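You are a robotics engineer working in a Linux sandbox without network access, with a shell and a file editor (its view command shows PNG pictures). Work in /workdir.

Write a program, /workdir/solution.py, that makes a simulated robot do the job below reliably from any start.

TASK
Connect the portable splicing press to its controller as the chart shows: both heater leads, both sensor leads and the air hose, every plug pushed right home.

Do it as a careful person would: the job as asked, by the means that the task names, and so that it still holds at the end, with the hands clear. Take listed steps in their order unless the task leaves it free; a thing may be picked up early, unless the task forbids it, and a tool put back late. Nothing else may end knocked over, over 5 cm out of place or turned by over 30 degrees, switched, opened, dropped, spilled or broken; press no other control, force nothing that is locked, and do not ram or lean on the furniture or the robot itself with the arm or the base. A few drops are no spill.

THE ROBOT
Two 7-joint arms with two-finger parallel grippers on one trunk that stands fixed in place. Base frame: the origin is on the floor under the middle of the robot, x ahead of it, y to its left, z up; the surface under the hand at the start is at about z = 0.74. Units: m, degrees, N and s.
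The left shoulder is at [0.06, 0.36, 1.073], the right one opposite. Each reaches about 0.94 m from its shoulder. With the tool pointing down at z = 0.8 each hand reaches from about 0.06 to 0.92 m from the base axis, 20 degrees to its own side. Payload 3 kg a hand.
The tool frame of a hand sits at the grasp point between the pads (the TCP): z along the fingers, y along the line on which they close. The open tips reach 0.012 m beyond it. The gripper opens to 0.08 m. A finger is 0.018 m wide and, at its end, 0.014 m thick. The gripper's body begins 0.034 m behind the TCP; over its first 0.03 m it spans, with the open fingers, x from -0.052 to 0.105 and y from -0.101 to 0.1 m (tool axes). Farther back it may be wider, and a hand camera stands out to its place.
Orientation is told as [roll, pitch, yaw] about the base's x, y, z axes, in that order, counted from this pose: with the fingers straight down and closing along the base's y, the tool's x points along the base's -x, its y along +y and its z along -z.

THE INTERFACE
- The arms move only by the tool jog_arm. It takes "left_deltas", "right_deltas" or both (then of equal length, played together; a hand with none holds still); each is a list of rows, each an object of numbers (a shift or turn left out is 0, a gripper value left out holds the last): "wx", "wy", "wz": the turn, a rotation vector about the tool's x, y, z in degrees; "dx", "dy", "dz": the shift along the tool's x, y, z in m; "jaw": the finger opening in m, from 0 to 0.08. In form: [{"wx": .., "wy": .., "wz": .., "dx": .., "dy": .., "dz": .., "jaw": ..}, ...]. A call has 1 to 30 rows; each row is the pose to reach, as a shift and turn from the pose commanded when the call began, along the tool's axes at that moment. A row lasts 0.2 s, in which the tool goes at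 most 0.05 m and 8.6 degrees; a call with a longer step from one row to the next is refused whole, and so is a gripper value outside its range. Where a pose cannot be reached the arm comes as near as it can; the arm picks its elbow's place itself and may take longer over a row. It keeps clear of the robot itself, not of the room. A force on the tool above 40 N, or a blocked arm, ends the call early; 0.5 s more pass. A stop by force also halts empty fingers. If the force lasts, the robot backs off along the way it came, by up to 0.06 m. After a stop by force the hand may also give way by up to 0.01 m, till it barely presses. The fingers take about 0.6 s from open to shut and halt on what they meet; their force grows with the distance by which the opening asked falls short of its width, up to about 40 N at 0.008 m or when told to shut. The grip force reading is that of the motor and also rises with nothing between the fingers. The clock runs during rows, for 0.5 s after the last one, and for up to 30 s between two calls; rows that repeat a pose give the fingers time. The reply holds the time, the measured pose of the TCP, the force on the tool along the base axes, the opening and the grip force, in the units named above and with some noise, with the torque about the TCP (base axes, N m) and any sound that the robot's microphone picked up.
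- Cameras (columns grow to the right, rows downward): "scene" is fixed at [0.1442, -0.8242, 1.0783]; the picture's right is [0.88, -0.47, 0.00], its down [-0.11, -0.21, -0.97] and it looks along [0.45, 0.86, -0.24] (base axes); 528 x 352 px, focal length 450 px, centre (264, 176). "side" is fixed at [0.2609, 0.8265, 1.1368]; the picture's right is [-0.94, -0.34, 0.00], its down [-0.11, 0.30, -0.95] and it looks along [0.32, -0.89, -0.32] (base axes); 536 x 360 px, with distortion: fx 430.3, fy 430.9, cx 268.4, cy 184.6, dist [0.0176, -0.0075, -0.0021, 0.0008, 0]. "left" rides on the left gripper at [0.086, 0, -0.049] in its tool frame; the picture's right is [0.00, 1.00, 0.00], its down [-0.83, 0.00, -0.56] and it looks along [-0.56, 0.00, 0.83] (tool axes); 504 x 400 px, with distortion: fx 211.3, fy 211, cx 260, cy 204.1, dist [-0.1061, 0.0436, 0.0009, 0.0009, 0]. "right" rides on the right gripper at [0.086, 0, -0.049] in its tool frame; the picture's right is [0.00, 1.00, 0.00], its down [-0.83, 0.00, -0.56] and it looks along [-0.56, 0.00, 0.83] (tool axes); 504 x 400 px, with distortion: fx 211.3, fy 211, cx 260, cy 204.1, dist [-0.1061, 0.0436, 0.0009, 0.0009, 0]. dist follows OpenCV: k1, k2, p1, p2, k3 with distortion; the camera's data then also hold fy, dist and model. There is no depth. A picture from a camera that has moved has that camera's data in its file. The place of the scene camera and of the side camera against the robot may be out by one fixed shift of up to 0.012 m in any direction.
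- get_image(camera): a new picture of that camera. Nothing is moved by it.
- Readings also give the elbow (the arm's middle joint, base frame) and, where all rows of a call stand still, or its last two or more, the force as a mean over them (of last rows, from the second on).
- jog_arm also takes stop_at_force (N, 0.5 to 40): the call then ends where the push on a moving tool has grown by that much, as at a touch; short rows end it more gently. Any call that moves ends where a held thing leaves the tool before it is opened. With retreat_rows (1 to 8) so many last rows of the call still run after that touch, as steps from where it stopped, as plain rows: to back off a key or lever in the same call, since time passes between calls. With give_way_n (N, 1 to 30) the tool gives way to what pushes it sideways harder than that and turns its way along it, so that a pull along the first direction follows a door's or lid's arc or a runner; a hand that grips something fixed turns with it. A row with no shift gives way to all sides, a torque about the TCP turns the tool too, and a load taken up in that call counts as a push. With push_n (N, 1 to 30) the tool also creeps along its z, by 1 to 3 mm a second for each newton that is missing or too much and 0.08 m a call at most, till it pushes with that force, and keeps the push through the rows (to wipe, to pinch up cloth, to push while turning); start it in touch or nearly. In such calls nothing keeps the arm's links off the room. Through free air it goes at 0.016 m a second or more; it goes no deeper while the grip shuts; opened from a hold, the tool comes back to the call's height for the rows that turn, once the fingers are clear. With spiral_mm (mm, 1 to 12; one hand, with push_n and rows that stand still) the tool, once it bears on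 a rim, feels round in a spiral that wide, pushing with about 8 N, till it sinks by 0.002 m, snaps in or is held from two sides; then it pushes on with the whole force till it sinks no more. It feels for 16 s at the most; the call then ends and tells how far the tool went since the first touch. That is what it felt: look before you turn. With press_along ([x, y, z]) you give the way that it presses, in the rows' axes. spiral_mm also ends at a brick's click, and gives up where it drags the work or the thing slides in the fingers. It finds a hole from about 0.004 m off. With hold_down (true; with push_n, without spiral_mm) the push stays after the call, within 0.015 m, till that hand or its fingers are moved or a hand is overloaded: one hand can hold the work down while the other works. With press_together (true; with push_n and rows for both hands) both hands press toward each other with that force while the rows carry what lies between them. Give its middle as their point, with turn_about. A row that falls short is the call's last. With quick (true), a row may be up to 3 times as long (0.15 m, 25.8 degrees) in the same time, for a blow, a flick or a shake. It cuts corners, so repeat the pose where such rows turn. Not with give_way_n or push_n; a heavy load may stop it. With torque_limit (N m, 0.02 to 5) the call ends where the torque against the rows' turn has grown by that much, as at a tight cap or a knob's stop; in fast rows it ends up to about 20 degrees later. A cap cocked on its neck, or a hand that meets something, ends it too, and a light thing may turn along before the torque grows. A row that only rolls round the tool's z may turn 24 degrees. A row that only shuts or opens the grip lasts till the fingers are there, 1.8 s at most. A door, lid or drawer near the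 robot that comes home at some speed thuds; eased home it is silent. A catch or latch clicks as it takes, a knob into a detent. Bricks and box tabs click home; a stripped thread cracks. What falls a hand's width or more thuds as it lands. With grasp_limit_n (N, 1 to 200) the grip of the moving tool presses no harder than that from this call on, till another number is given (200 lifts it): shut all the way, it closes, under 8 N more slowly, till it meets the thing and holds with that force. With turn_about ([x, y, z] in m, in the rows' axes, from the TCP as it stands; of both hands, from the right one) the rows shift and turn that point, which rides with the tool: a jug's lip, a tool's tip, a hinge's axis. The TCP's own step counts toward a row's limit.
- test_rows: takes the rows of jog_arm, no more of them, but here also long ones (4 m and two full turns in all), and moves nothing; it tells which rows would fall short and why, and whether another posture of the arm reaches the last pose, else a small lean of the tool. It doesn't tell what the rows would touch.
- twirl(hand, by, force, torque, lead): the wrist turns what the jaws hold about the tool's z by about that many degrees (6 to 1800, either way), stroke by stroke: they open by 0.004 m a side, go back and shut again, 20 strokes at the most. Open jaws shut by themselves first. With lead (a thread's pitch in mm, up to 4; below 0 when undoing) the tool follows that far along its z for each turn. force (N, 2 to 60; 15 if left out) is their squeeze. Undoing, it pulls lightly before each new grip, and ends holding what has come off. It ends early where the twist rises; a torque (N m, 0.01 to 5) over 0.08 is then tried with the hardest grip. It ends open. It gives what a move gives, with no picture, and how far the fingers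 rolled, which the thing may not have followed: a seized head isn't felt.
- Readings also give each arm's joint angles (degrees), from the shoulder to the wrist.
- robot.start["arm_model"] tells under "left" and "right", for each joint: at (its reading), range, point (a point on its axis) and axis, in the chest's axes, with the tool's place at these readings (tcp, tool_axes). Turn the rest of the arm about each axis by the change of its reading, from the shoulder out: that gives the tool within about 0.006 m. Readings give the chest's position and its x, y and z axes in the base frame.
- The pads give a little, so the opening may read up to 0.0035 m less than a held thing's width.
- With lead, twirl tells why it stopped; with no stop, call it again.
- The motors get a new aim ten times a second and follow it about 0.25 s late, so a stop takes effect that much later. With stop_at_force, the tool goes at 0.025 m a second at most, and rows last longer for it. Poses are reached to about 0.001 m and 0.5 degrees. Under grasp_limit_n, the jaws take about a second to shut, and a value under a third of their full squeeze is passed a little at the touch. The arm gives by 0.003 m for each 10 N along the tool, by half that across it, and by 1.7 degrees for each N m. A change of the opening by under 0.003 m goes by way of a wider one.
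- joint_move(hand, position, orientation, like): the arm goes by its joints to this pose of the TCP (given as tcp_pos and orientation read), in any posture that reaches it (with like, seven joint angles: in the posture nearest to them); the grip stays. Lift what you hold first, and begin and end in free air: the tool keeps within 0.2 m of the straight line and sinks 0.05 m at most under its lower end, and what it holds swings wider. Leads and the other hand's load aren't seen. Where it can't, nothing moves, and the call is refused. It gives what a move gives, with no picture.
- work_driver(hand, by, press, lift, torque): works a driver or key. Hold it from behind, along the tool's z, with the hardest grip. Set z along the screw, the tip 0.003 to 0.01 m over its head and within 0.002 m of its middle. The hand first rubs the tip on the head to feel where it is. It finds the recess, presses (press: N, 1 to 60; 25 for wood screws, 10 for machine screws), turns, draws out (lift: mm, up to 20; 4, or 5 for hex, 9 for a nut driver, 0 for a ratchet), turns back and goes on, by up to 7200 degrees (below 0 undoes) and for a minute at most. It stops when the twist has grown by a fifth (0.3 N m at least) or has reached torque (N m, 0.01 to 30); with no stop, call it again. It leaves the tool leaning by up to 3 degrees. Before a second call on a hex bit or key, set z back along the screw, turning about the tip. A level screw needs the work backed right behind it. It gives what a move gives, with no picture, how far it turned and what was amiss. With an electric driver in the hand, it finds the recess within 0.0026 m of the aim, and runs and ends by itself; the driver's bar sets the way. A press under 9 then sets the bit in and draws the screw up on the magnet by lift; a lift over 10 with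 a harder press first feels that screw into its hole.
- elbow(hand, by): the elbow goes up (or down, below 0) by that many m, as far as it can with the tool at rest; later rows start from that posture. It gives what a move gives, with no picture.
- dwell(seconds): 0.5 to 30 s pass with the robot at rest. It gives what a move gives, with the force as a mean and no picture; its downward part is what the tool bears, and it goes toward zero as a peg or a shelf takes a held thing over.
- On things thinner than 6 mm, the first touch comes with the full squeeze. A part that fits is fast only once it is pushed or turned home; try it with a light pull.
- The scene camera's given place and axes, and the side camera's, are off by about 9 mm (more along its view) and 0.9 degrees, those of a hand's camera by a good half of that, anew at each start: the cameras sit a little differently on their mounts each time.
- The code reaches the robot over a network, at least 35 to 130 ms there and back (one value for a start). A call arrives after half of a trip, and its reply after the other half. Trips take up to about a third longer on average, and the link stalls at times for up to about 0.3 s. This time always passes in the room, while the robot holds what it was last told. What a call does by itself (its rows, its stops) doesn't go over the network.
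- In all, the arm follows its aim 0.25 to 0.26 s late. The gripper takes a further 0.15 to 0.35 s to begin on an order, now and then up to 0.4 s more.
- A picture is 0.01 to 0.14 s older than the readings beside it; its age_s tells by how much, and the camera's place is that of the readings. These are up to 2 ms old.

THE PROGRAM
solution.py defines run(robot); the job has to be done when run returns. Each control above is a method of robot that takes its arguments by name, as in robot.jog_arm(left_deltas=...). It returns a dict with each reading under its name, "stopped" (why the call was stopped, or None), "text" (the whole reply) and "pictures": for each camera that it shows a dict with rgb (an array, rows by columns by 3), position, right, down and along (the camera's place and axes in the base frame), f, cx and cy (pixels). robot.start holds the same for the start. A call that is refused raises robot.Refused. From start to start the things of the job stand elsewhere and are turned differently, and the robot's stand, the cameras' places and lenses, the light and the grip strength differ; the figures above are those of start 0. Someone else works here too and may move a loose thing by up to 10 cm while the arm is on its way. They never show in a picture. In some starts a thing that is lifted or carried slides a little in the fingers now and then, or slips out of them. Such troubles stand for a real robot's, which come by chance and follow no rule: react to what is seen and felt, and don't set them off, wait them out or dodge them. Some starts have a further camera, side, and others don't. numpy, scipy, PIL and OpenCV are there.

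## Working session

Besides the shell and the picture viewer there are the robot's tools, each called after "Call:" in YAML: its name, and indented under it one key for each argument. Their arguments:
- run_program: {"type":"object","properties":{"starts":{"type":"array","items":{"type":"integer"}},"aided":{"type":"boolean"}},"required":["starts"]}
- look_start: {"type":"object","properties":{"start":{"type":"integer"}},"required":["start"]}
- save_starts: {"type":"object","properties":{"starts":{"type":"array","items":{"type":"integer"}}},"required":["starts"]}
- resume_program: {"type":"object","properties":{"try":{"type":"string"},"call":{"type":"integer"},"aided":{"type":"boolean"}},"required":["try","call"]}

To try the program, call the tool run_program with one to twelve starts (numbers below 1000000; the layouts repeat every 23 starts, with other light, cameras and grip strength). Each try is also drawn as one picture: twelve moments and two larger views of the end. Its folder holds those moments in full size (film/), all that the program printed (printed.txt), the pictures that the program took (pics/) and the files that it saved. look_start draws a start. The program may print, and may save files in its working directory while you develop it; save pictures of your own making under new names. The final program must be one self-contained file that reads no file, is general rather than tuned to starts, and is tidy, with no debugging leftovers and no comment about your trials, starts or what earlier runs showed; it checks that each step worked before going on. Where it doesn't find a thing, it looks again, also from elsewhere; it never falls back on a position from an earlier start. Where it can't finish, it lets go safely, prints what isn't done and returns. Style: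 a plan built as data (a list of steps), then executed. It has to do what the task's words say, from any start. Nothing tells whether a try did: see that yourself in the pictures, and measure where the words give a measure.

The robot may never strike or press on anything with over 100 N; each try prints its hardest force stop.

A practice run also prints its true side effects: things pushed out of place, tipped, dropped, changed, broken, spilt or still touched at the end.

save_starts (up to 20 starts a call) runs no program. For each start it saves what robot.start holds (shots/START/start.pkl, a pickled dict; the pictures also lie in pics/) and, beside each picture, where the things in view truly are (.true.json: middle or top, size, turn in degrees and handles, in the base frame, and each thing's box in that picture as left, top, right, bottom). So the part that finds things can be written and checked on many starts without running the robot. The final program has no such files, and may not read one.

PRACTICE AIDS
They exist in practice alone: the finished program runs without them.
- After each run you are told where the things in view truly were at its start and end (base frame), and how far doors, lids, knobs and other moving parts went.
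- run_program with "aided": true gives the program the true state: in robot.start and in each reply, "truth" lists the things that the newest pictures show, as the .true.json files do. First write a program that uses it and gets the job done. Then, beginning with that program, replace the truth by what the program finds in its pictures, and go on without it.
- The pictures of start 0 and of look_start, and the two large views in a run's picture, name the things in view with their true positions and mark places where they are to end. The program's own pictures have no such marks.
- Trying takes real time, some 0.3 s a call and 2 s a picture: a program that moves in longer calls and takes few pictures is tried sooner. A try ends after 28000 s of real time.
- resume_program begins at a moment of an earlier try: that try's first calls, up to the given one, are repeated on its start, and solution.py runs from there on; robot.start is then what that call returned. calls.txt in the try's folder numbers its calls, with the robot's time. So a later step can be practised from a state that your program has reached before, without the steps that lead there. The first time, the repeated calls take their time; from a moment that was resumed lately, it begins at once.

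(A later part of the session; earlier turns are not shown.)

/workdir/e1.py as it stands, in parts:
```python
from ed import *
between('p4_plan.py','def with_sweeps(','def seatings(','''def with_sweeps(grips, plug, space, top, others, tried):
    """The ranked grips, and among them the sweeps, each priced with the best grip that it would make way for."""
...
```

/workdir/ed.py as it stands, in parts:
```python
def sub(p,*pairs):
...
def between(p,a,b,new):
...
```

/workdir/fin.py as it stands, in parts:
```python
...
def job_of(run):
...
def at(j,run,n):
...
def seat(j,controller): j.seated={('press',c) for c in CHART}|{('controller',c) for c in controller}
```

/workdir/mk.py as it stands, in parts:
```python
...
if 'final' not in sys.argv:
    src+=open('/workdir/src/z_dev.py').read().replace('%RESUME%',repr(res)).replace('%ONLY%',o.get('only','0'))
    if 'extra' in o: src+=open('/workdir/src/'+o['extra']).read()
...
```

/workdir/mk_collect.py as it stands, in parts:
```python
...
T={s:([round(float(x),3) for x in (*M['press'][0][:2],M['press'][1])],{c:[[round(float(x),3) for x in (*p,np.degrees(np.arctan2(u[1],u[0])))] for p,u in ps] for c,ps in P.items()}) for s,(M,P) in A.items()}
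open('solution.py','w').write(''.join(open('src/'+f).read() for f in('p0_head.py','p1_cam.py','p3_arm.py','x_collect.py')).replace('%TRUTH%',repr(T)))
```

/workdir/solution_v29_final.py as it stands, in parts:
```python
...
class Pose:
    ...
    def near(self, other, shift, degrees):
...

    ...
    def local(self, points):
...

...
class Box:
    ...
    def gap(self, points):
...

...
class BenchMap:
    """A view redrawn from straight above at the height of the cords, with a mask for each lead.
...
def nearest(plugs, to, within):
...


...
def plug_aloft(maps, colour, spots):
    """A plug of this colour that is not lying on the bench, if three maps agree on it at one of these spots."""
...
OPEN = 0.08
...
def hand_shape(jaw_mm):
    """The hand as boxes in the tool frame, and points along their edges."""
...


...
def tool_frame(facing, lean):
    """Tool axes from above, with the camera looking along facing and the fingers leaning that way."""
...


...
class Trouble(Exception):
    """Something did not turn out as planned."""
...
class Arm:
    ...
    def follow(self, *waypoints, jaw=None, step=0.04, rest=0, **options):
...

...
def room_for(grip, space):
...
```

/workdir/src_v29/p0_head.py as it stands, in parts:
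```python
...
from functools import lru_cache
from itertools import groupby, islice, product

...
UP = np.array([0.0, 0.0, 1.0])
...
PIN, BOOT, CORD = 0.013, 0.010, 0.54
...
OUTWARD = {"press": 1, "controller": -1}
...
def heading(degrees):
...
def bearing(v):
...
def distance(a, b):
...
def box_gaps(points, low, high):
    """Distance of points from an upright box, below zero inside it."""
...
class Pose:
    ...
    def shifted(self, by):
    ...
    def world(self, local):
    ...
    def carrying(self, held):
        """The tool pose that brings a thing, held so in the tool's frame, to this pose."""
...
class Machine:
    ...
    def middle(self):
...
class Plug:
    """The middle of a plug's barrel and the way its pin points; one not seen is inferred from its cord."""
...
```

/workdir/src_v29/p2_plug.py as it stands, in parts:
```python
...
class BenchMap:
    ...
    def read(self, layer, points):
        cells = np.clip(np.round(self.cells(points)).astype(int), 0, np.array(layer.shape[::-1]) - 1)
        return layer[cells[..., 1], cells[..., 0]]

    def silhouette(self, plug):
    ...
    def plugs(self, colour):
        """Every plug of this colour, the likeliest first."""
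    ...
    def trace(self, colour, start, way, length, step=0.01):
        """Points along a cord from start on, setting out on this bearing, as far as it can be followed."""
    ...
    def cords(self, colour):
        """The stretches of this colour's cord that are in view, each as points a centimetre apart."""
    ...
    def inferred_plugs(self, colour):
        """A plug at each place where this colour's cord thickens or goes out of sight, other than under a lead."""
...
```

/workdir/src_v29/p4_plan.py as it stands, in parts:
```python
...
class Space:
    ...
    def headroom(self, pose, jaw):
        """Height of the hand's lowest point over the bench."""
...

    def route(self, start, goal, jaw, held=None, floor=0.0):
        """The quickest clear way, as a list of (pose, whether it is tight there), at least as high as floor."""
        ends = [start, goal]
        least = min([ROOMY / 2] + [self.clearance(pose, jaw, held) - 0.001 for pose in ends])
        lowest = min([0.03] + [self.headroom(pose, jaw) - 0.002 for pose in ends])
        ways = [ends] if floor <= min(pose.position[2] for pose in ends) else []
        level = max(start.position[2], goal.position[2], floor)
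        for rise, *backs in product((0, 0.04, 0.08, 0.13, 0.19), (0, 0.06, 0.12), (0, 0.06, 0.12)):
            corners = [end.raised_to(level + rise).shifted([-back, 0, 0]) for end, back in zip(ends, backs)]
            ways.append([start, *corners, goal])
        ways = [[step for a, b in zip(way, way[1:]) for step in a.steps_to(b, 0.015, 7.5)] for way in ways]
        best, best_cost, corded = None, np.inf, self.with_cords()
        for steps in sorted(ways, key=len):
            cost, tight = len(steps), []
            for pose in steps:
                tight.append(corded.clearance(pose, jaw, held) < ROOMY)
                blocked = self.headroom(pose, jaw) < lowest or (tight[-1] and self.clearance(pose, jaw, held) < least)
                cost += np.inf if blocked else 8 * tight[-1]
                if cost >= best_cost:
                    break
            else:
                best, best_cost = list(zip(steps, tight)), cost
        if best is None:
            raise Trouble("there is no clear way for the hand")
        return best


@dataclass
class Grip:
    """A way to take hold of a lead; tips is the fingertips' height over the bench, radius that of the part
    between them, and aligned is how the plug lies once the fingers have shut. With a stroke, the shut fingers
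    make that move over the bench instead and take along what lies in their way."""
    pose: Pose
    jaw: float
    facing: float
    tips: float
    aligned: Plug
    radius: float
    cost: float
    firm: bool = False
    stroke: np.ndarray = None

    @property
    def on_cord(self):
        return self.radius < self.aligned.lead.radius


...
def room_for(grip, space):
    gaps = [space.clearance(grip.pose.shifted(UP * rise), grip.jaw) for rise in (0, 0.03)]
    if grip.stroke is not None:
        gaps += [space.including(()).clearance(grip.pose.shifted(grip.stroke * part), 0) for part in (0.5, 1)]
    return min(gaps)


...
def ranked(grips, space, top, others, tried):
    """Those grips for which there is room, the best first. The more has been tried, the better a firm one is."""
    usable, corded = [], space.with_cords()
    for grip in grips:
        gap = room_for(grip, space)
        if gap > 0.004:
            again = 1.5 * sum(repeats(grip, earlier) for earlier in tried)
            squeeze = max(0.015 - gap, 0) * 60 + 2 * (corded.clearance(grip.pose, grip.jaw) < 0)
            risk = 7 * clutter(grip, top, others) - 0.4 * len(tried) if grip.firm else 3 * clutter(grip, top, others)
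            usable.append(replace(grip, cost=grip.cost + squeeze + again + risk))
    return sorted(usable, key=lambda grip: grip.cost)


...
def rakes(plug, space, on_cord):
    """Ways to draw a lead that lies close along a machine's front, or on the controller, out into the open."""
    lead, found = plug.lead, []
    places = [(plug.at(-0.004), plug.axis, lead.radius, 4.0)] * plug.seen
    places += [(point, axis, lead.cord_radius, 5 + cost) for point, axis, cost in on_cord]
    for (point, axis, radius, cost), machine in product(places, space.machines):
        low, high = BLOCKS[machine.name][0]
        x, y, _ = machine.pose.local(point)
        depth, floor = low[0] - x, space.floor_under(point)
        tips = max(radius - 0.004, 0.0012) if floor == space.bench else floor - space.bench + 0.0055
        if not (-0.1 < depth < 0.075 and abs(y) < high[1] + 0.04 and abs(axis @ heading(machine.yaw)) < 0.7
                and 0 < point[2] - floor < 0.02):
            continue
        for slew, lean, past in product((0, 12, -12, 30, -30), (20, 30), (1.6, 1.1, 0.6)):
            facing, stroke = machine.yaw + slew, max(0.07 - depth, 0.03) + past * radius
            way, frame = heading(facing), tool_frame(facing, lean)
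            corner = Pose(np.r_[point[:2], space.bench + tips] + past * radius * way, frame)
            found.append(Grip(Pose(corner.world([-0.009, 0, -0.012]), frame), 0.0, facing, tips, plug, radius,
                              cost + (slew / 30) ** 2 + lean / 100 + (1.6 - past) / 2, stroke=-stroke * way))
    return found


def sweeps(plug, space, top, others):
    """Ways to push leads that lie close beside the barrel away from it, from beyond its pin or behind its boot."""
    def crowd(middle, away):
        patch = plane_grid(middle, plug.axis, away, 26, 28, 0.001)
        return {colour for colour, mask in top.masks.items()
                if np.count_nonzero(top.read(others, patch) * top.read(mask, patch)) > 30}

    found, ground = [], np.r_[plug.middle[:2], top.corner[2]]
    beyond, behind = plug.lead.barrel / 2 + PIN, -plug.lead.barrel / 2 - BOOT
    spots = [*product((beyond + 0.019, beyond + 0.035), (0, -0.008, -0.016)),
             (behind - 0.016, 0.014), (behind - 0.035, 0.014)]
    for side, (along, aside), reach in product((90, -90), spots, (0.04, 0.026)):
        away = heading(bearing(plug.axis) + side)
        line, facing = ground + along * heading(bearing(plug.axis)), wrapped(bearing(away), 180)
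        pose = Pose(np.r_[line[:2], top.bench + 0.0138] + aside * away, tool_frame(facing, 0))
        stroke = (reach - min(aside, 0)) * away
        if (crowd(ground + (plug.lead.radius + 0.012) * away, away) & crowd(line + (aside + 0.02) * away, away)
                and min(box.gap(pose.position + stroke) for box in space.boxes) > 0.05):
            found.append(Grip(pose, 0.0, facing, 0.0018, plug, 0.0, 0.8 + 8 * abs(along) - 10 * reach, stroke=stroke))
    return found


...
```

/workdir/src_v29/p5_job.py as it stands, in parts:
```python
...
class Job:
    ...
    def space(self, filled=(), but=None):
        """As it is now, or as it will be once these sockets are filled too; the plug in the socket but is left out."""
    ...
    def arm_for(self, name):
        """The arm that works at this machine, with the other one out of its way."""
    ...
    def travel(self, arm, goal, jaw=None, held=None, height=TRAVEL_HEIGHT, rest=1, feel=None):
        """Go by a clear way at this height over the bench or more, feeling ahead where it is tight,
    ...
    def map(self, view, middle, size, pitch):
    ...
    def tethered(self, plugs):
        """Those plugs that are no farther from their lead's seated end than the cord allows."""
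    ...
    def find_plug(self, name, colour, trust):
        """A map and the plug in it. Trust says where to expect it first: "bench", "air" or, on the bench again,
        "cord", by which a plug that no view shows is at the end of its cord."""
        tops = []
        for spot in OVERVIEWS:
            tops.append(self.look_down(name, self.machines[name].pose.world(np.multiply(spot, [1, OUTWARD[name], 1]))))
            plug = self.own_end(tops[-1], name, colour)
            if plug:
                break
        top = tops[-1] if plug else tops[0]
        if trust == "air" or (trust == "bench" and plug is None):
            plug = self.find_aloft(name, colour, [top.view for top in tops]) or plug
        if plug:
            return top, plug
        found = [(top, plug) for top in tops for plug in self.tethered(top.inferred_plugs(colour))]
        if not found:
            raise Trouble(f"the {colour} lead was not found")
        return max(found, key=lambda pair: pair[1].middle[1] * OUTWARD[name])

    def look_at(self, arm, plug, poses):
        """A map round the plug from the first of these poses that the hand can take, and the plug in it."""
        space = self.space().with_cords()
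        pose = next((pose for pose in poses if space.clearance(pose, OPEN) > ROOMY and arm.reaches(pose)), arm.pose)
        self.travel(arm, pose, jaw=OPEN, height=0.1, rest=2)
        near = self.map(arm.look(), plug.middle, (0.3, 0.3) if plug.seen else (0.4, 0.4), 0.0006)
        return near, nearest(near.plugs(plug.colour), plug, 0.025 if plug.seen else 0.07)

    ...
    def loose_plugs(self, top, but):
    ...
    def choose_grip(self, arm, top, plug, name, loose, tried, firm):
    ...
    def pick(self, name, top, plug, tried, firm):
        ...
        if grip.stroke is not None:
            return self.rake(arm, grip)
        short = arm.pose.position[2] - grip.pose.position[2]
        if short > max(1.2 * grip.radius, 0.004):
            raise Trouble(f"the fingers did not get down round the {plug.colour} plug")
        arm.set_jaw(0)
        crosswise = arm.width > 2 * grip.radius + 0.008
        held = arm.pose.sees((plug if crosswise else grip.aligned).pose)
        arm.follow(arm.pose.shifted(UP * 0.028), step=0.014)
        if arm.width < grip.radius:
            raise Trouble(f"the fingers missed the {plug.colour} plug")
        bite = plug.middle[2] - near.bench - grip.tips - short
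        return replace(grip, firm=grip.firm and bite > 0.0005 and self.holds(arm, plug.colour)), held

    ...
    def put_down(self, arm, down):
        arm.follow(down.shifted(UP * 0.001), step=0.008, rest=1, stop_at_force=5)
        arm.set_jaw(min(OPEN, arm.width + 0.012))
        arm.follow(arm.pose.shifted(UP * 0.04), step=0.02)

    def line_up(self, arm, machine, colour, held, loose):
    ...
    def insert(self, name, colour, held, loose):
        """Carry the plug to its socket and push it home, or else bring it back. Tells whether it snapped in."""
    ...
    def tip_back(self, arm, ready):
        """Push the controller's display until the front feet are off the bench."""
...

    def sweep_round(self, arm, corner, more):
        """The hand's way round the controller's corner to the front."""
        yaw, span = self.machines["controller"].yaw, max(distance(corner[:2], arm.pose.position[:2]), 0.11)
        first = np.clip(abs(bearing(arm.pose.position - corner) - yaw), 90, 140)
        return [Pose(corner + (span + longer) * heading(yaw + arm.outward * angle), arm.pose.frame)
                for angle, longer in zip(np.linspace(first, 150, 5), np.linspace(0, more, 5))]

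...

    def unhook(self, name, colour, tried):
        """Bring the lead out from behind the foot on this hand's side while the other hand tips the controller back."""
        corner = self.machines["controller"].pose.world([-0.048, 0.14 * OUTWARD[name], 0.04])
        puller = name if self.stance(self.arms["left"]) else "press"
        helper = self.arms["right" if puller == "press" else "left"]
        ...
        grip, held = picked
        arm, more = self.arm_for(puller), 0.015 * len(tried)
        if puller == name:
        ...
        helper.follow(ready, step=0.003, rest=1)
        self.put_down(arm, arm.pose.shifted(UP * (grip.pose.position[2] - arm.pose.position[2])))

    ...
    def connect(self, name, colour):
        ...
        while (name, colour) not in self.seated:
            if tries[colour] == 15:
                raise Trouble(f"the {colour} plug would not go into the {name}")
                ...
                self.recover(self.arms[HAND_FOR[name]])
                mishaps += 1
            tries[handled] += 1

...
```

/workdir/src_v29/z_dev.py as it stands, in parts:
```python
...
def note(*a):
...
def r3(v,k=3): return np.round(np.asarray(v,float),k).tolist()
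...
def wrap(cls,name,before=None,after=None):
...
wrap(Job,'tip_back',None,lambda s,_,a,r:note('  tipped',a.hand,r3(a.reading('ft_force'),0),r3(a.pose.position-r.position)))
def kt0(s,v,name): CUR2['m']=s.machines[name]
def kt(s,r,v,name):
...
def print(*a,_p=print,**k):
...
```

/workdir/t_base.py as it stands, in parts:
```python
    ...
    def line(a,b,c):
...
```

View /workdir/v/a.png

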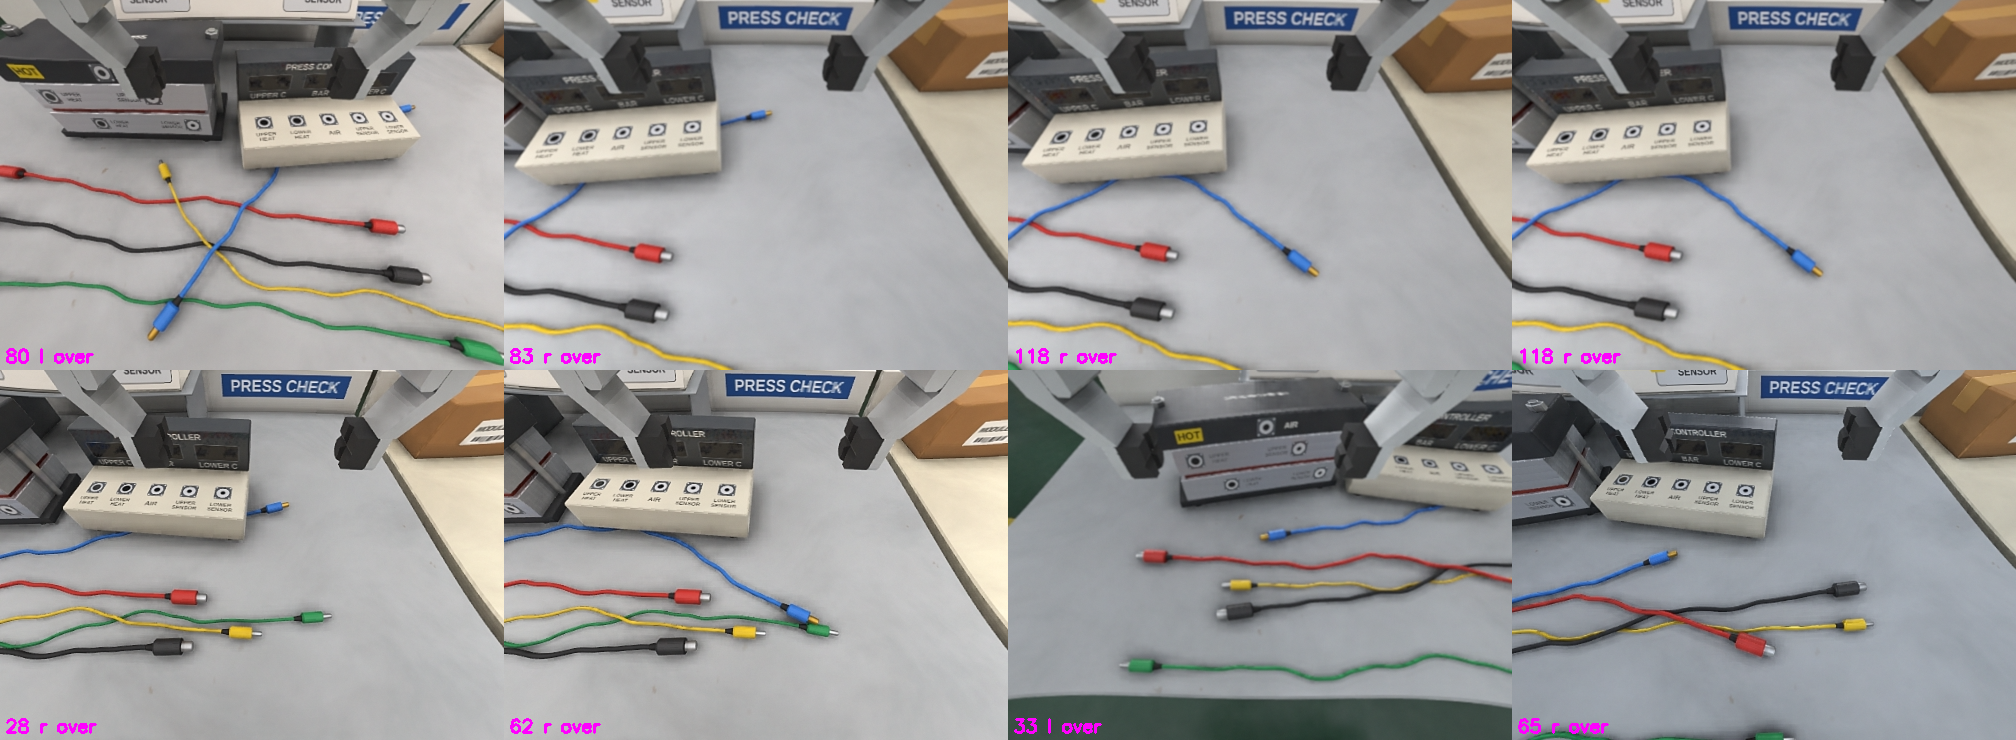

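```bash
cd /workdir && python - <<'E'
import glob,collections
H=collections.Counter()
for f in glob.glob('runs/02[0-8]_*/trace.txt'):
    n=0
    for l in open(f):
        w=l.split()
        if w[2]=='TROUBLE': n+=1
        elif w[2] in('laid','raked') or w[2]=='insert' and w[3]=='True':
            if n: H[n]+=1
            n=0
        elif w[2]=='FAILED': H['fail']+=1; n=0
print(H)
E
cat > /tmp/edit.py <<'E'
import sys; sys.path.insert(0,'/workdir')
from ed import *
sub('p0_head.py','from itertools import groupby, islice, product','from itertools import combinations, groupby, islice, product')
sub('p2_plug.py','''        cells = np.clip(np.round(self.cells(points)).astype(int), 0, np.array(layer.shape[::-1]) - 1)
        return layer[cells[..., 1], cells[..., 0]]
''','''        """The layer's values at these points, nought beyond the map."""
        cells = np.round(self.cells(points)).astype(int)
        within = np.clip(cells, 0, np.array(layer.shape[::-1]) - 1)
        return layer[within[..., 1], within[..., 0]] * (within == cells).all(axis=-1)
''')
sub('p4_plan.py','''    def route(self, start''','''    def among_cords(self, pose, jaw):
        """Whether the hand is low enough to meet a heap of leads, or where one with both ends seated may arch."""
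        points = pose.world(hand_shape(int(round(jaw * 1000)))[1])
        arches = [(np.minimum(a.tail, b.tail) - (0.2, 0.02, 0.2), np.maximum(a.tail, b.tail) + (0, 0.02, 0.06))
                  for a, b in combinations(self.seated, 2) if a.colour == b.colour]
        return self.headroom(pose, jaw) < 0.06 or any(box_gaps(points, *arch).min() < 0 for arch in arches)

    def route(self, start''',
'''        return best

''','''        return [(pose, tight or self.among_cords(pose, jaw)) for pose, tight in best]

''',
'''    between them, and aligned is how the plug lies once the fingers have shut. With a stroke, the shut fingers
    make that move over the bench instead and take along what lies in their way."""''',
'''    between them, and aligned is how the plug lies once the fingers have shut. With a stroke, the fingers
    make that move over the bench instead and take along what lies in their way."""''',
'grip.pose.shifted(grip.stroke * part), 0) for part in (0.5, 1)]','grip.pose.shifted(grip.stroke * part), grip.jaw) for part in (0.5, 1)]',
'''        if gap > 0.004:
            again''','''        if gap > 0.001:
            again''',
'''squeeze = max(0.015 - gap, 0) * 60 + 2 * (corded''','''squeeze = max(0.015 - gap, 0) * 60 + 6 * (gap < 0.004) + 2 * (corded''',
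'''    """Ways to draw a lead that lies close along a machine's front, or on the controller, out into the open."""''',
'''    """Ways to draw a lead that lies close along a machine's front, or on the controller, out into the open.
    One finger of the open hand reaches farther into a corner than the shut fingers do."""''')
between('p4_plan.py','        for slew, lean, past in product((0, 12','def sweeps(','''        for slew, lean, past, finger in product((0, 12, -12, 30, -30), (20, 30), (1.6, 1.1, 0.6), (0, 1, -1)):
            facing, stroke = machine.yaw + slew, max(0.07 - depth, 0.03) + past * radius
            way, frame, aside = heading(facing), tool_frame(facing, lean), finger * (OPEN / 2 + 0.007)
            corner = Pose(np.r_[point[:2], space.bench + tips] + past * radius * way, frame)
            pose = Pose(corner.world([-0.009, aside, -0.012]), frame)
            if not finger or distance(pose.world([0, aside, 0]), plug.middle) > 0.04:
                price = cost + (slew / 30) ** 2 + lean / 100 + (1.6 - past) / 2 + 1.5 * abs(finger)
                found.append(Grip(pose, OPEN * abs(finger), facing, tips, plug, radius, price, stroke=-stroke * way))
    return found


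''')
between('p5_job.py','        found = [(top, plug) for top in tops for plug in self.tethered(top.inferred','    def look_at(','''        return self.outermost_end(tops, name, colour)

    def outermost_end(self, tops, name, colour):
        """The map and the plug, seen or inferred, that is farthest on this machine's side. An end where
        another map shows the cord going on counts less."""
        def rank(pair):
            plug = pair[1]
            return plug.middle[1] * OUTWARD[name] - 0.15 * any(distance(point, plug.tail) < 0.012 for point in inner)

        inner = [point for top in tops for line in top.cords(colour) for point in line[3:-3]]
        found = [(top, plug) for top in tops for plug in self.tethered(top.plugs(colour) + top.inferred_plugs(colour))]
        if not found:
            raise Trouble(f"the {colour} lead was not found")
        return max(found, key=rank)

''')
sub('p5_job.py','''        arm.follow(arm.pose.shifted(UP * 0.028), step=0.014)
''','''        arm.follow(arm.pose.shifted(UP * 0.028), step=0.014, stop_at_force=15)
''','''        arm.follow(arm.pose.shifted(UP * 0.04), step=0.02)
''','''        arm.follow(arm.pose.shifted(UP * 0.04), step=0.02, stop_at_force=8)
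''')
between('p5_job.py','    def sweep_round(','    def unhook(','''    def sweep_round(self, arm, corner, again):
        """The hand's way round the controller's corner to the front, and farther round each time again."""
        yaw, span = self.machines["controller"].yaw, max(distance(corner[:2], arm.pose.position[:2]), 0.11)
        last = 160 + 20 * again
        first = np.clip(arm.outward * (bearing(arm.pose.position - corner) - yaw) % 360, 90, last - 10)
        return [Pose(corner + (span + longer) * heading(yaw + arm.outward * angle), arm.pose.frame)
                for angle, longer in zip(np.linspace(first, last, 5), np.linspace(0, 0.015 * (not again), 5))]

    def draw_through(self, arm, corner, again, colour, held):
        """The left hand's way along the press until the lead's far end is past the controller's corner."""
        way = heading(bearing(self.machines["press"].pose.world([-0.19, 0.25, 0]) - corner))
        last = Plug(colour, corner + (CORD + 0.205 + 0.02 * again) * way, way).pose.carrying(held)
        return [arm.pose, arm.pose.shifted(heading(180) * 0.05), last]

    def pinned(self, arm, corner):
        """Whether the held lead withstands a light pull, as it does with one of the controller's feet on it."""
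        away = heading(bearing(arm.pose.position - corner))
        return arm.follow(arm.pose.shifted(away * 0.022), step=0.005, rest=1, stop_at_force=4) is not None

''')
between('p5_job.py','        arm, more = self.arm_for(puller)','        self.put_down(arm, arm.pose.shifted(UP * (grip','''        arm = self.arm_for(puller)
        for again in range(3):
            if puller == name:
                way = self.sweep_round(arm, corner, again)
            else:
                way = self.draw_through(arm, corner, again, colour, held)
            with suppress(Met):
                self.travel(arm, way[0], held=held, height=0, feel=6)
            self.tip_back(helper, ready)
            arm.follow(*way[1:], step=0.01, rest=1, stop_at_force=10)
            helper.follow(ready, step=0.003, rest=1)
            if not self.pinned(arm, corner):
                break
''')
sub('z_dev.py',"def kt0(","wrap(Job,'pinned',None,lambda s,r,a,c:note('  pinned',r,r3(a.pose.position)))\ndef kt0(")
E
cat ed.py; python /tmp/edit.py && python mk.py && awk 'length>120' src/p?_*.py; grep -n "def rakes" -A 26 src/p4_plan.py | tail -16; grep -n "def unhook" -A 32 src/p5_job.py | tail -22
```

```text
Counter({1: 39, 2: 15, 'fail': 7, 3: 4, 4: 3, 5: 2})
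def sub(p,*pairs):
    p='/workdir/src/'+p; s=open(p).read()
    for a,b in zip(pairs[::2],pairs[1::2]):
        assert s.count(a)==1,(s.count(a),a); s=s.replace(a,b)
    open(p,'w').write(s)
def between(p,a,b,new):
    p='/workdir/src/'+p; s=open(p).read(); i=s.index(a); j=s.index(b,i) if b else len(s); open(p,'w').write(s[:i]+new+s[j:])
236-        if not (-0.1 < depth < 0.075 and abs(y) < high[1] + 0.04 and abs(axis @ heading(machine.yaw)) < 0.7
237-                and 0 < point[2] - floor < 0.02):
238-            continue
239-        for slew, lean, past, finger in product((0, 12, -12, 30, -30), (20, 30), (1.6, 1.1, 0.6), (0, 1, -1)):
240-            facing, stroke = machine.yaw + slew, max(0.07 - depth, 0.03) + past * radius
241-            way, frame, aside = heading(facing), tool_frame(facing, lean), finger * (OPEN / 2 + 0.007)
242-            corner = Pose(np.r_[point[:2], space.bench + tips] + past * radius * way, frame)
243-            pose = Pose(corner.world([-0.009, aside, -0.012]), frame)
244-            if not finger or distance(pose.world([0, aside, 0]), plug.middle) > 0.04:
245-                price = cost + (slew / 30) ** 2 + lean / 100 + (1.6 - past) / 2 + 1.5 * abs(finger)
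246-                found.append(Grip(pose, OPEN * abs(finger), facing, tips, plug, radius, price, stroke=-stroke * way))
247-    return found
248-
249-
250-def sweeps(plug, space, top, others):
251-    """Ways to push leads that lie close beside the barrel away from it, from beyond its pin or behind its boot."""
464-        grip, held = picked
465-        arm = self.arm_for(puller)
466-        for again in range(3):
467-            if puller == name:
468-                way = self.sweep_round(arm, corner, again)
469-            else:
470-                way = self.draw_through(arm, corner, again, colour, held)
471-            with suppress(Met):
472-                self.travel(arm, way[0], held=held, height=0, feel=6)
473-            self.tip_back(helper, ready)
474-            arm.follow(*way[1:], step=0.01, rest=1, stop_at_force=10)
475-            helper.follow(ready, step=0.003, rest=1)
476-            if not self.pinned(arm, corner):
477-                break
478-        self.put_down(arm, arm.pose.shifted(UP * (grip.pose.position[2] - arm.pose.position[2])))
479-
480-    def free_leads(self):
481-        """See to it that no lead is caught under the controller."""
482-        tried = {"press": [], "controller": []}
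483-        for name in tried:
484-            for _ in range(6):
485-                try:
```

```bash
cd /workdir && python - <<'E'
from ed import *
sub('p5_job.py','            if tries[colour] == 15:','            if tries[colour] == 15 or mishaps == 9:','                mishaps += 1\n','                mishaps += handled == colour\n')
E
cat > t_a.py <<'E'
from fin import *
class A:
    def reaches(s,*a): return True
def show(g,m,space): print('  ',m.pose.local(g.pose.position),'stroke',g.stroke,'face %.0f jaw %.0f r %.1f cost %.1f gap %.1f'%(g.facing-m.yaw,g.jaw*1e3,g.radius*1e3,g.cost,room_for(g,space)*1e3))
run='029_start115'; j=job_of(run); seat(j,['red','black']); m=j.machines['controller']; space=j.space()
V=[at(j,run,n) for n in (634,636,638,640,642,644,646,648,650)]
spots = m.pose.world(np.mgrid[-0.26:0.05:0.005, -0.3:0.3:0.005, 0.008:0.18:0.005].reshape(3, -1).T)
for box in space.boxes + [plug.box(0.01) for plug in space.seated]: spots = spots[box.gap(spots) > 0.003]
maps=[BenchMap(v,m.origin,(0.7,0.9),0.001,space.bench,[]) for v in V]
p=plug_aloft(maps,'blue',spots); tops=[j.map(v,v.eye+[0.19,0,0],(0.56,0.72),0.001) for v in V[:6]]; print([len(t.plugs('blue')) for t in tops])
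show(j.choose_grip(A(),tops[0],p,'controller',j.loose_plugs(tops[0],p),[],True),m,space)
print(j.outermost_end(tops,'controller','blue')[1])
run='029_start124'; j=job_of(run); m=j.machines['controller']
for s,a,b in((['red'],243,251),(['red'],279,294),(['red','black'],427,432),(['red','black','green','yellow'],1471,1477)):
    seat(j,s); space=j.space()
    v=at(j,run,a); top=j.map(v,v.eye+[0.19,0,0],(0.56,0.72),0.001); p=(top.plugs('blue') or [p])[0]
    v=at(j,run,b); near=j.map(v,p.middle,(0.3,0.3),0.0006); q=nearest(near.plugs('blue'),p,0.03) or p
    t=time.process_time(); show(j.choose_grip(A(),near,q,'controller',j.loose_plugs(top,q),[],True),m,space); print('%.1fs'%(time.process_time()-t))
run='029_start118'; j=job_of(run)
tops=[j.map(v,v.eye+[0.19,0,0],(0.56,0.72),0.001) for v in [at(j,run,n) for n in (282,284,286,288,290,292)]]
t=time.process_time(); print(j.outermost_end(tops,'press','yellow')[1],time.process_time()-t)
E
python t_a.py
```

```text
[0, 0, 0, 0, 0, 1]
   [-0.0667  0.0101  0.027 ] stroke None face -1 jaw 56 r 8.0 cost 9.2 gap 3.2
Plug(colour='blue', middle=array([ 0.6557, -0.1755,  0.748 ]), axis=array([-0.1325, -0.9912, -0.    ]), seen=True)
   [-0.0753  0.0492  0.0161] stroke [-0.0405  0.0057 -0.    ] face 0 jaw 80 r 3.5 cost 7.3 gap 12.4
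3.3s
   [-0.0758  0.0498  0.0161] stroke [-0.04    0.0056 -0.    ] face 0 jaw 80 r 3.5 cost 7.3 gap 11.8
3.1s
   [-0.0754  0.0486  0.0161] stroke [-0.0404  0.0057 -0.    ] face 0 jaw 80 r 3.5 cost 10.0 gap 13.0
3.0s
   [-0.0662  0.0111  0.0161] stroke [-0.0495  0.007  -0.    ] face 0 jaw 80 r 3.5 cost 15.8 gap 4.4
8.3s
Plug(colour='yellow', middle=array([0.5691, 0.0248, 0.747 ]), axis=array([ 0.9231, -0.3844,  0.    ]), seen=False) 0.5118310149999985
```

```bash
cd /workdir && python mk.py && cp -r src src_v30
```

```text
(no output)
```

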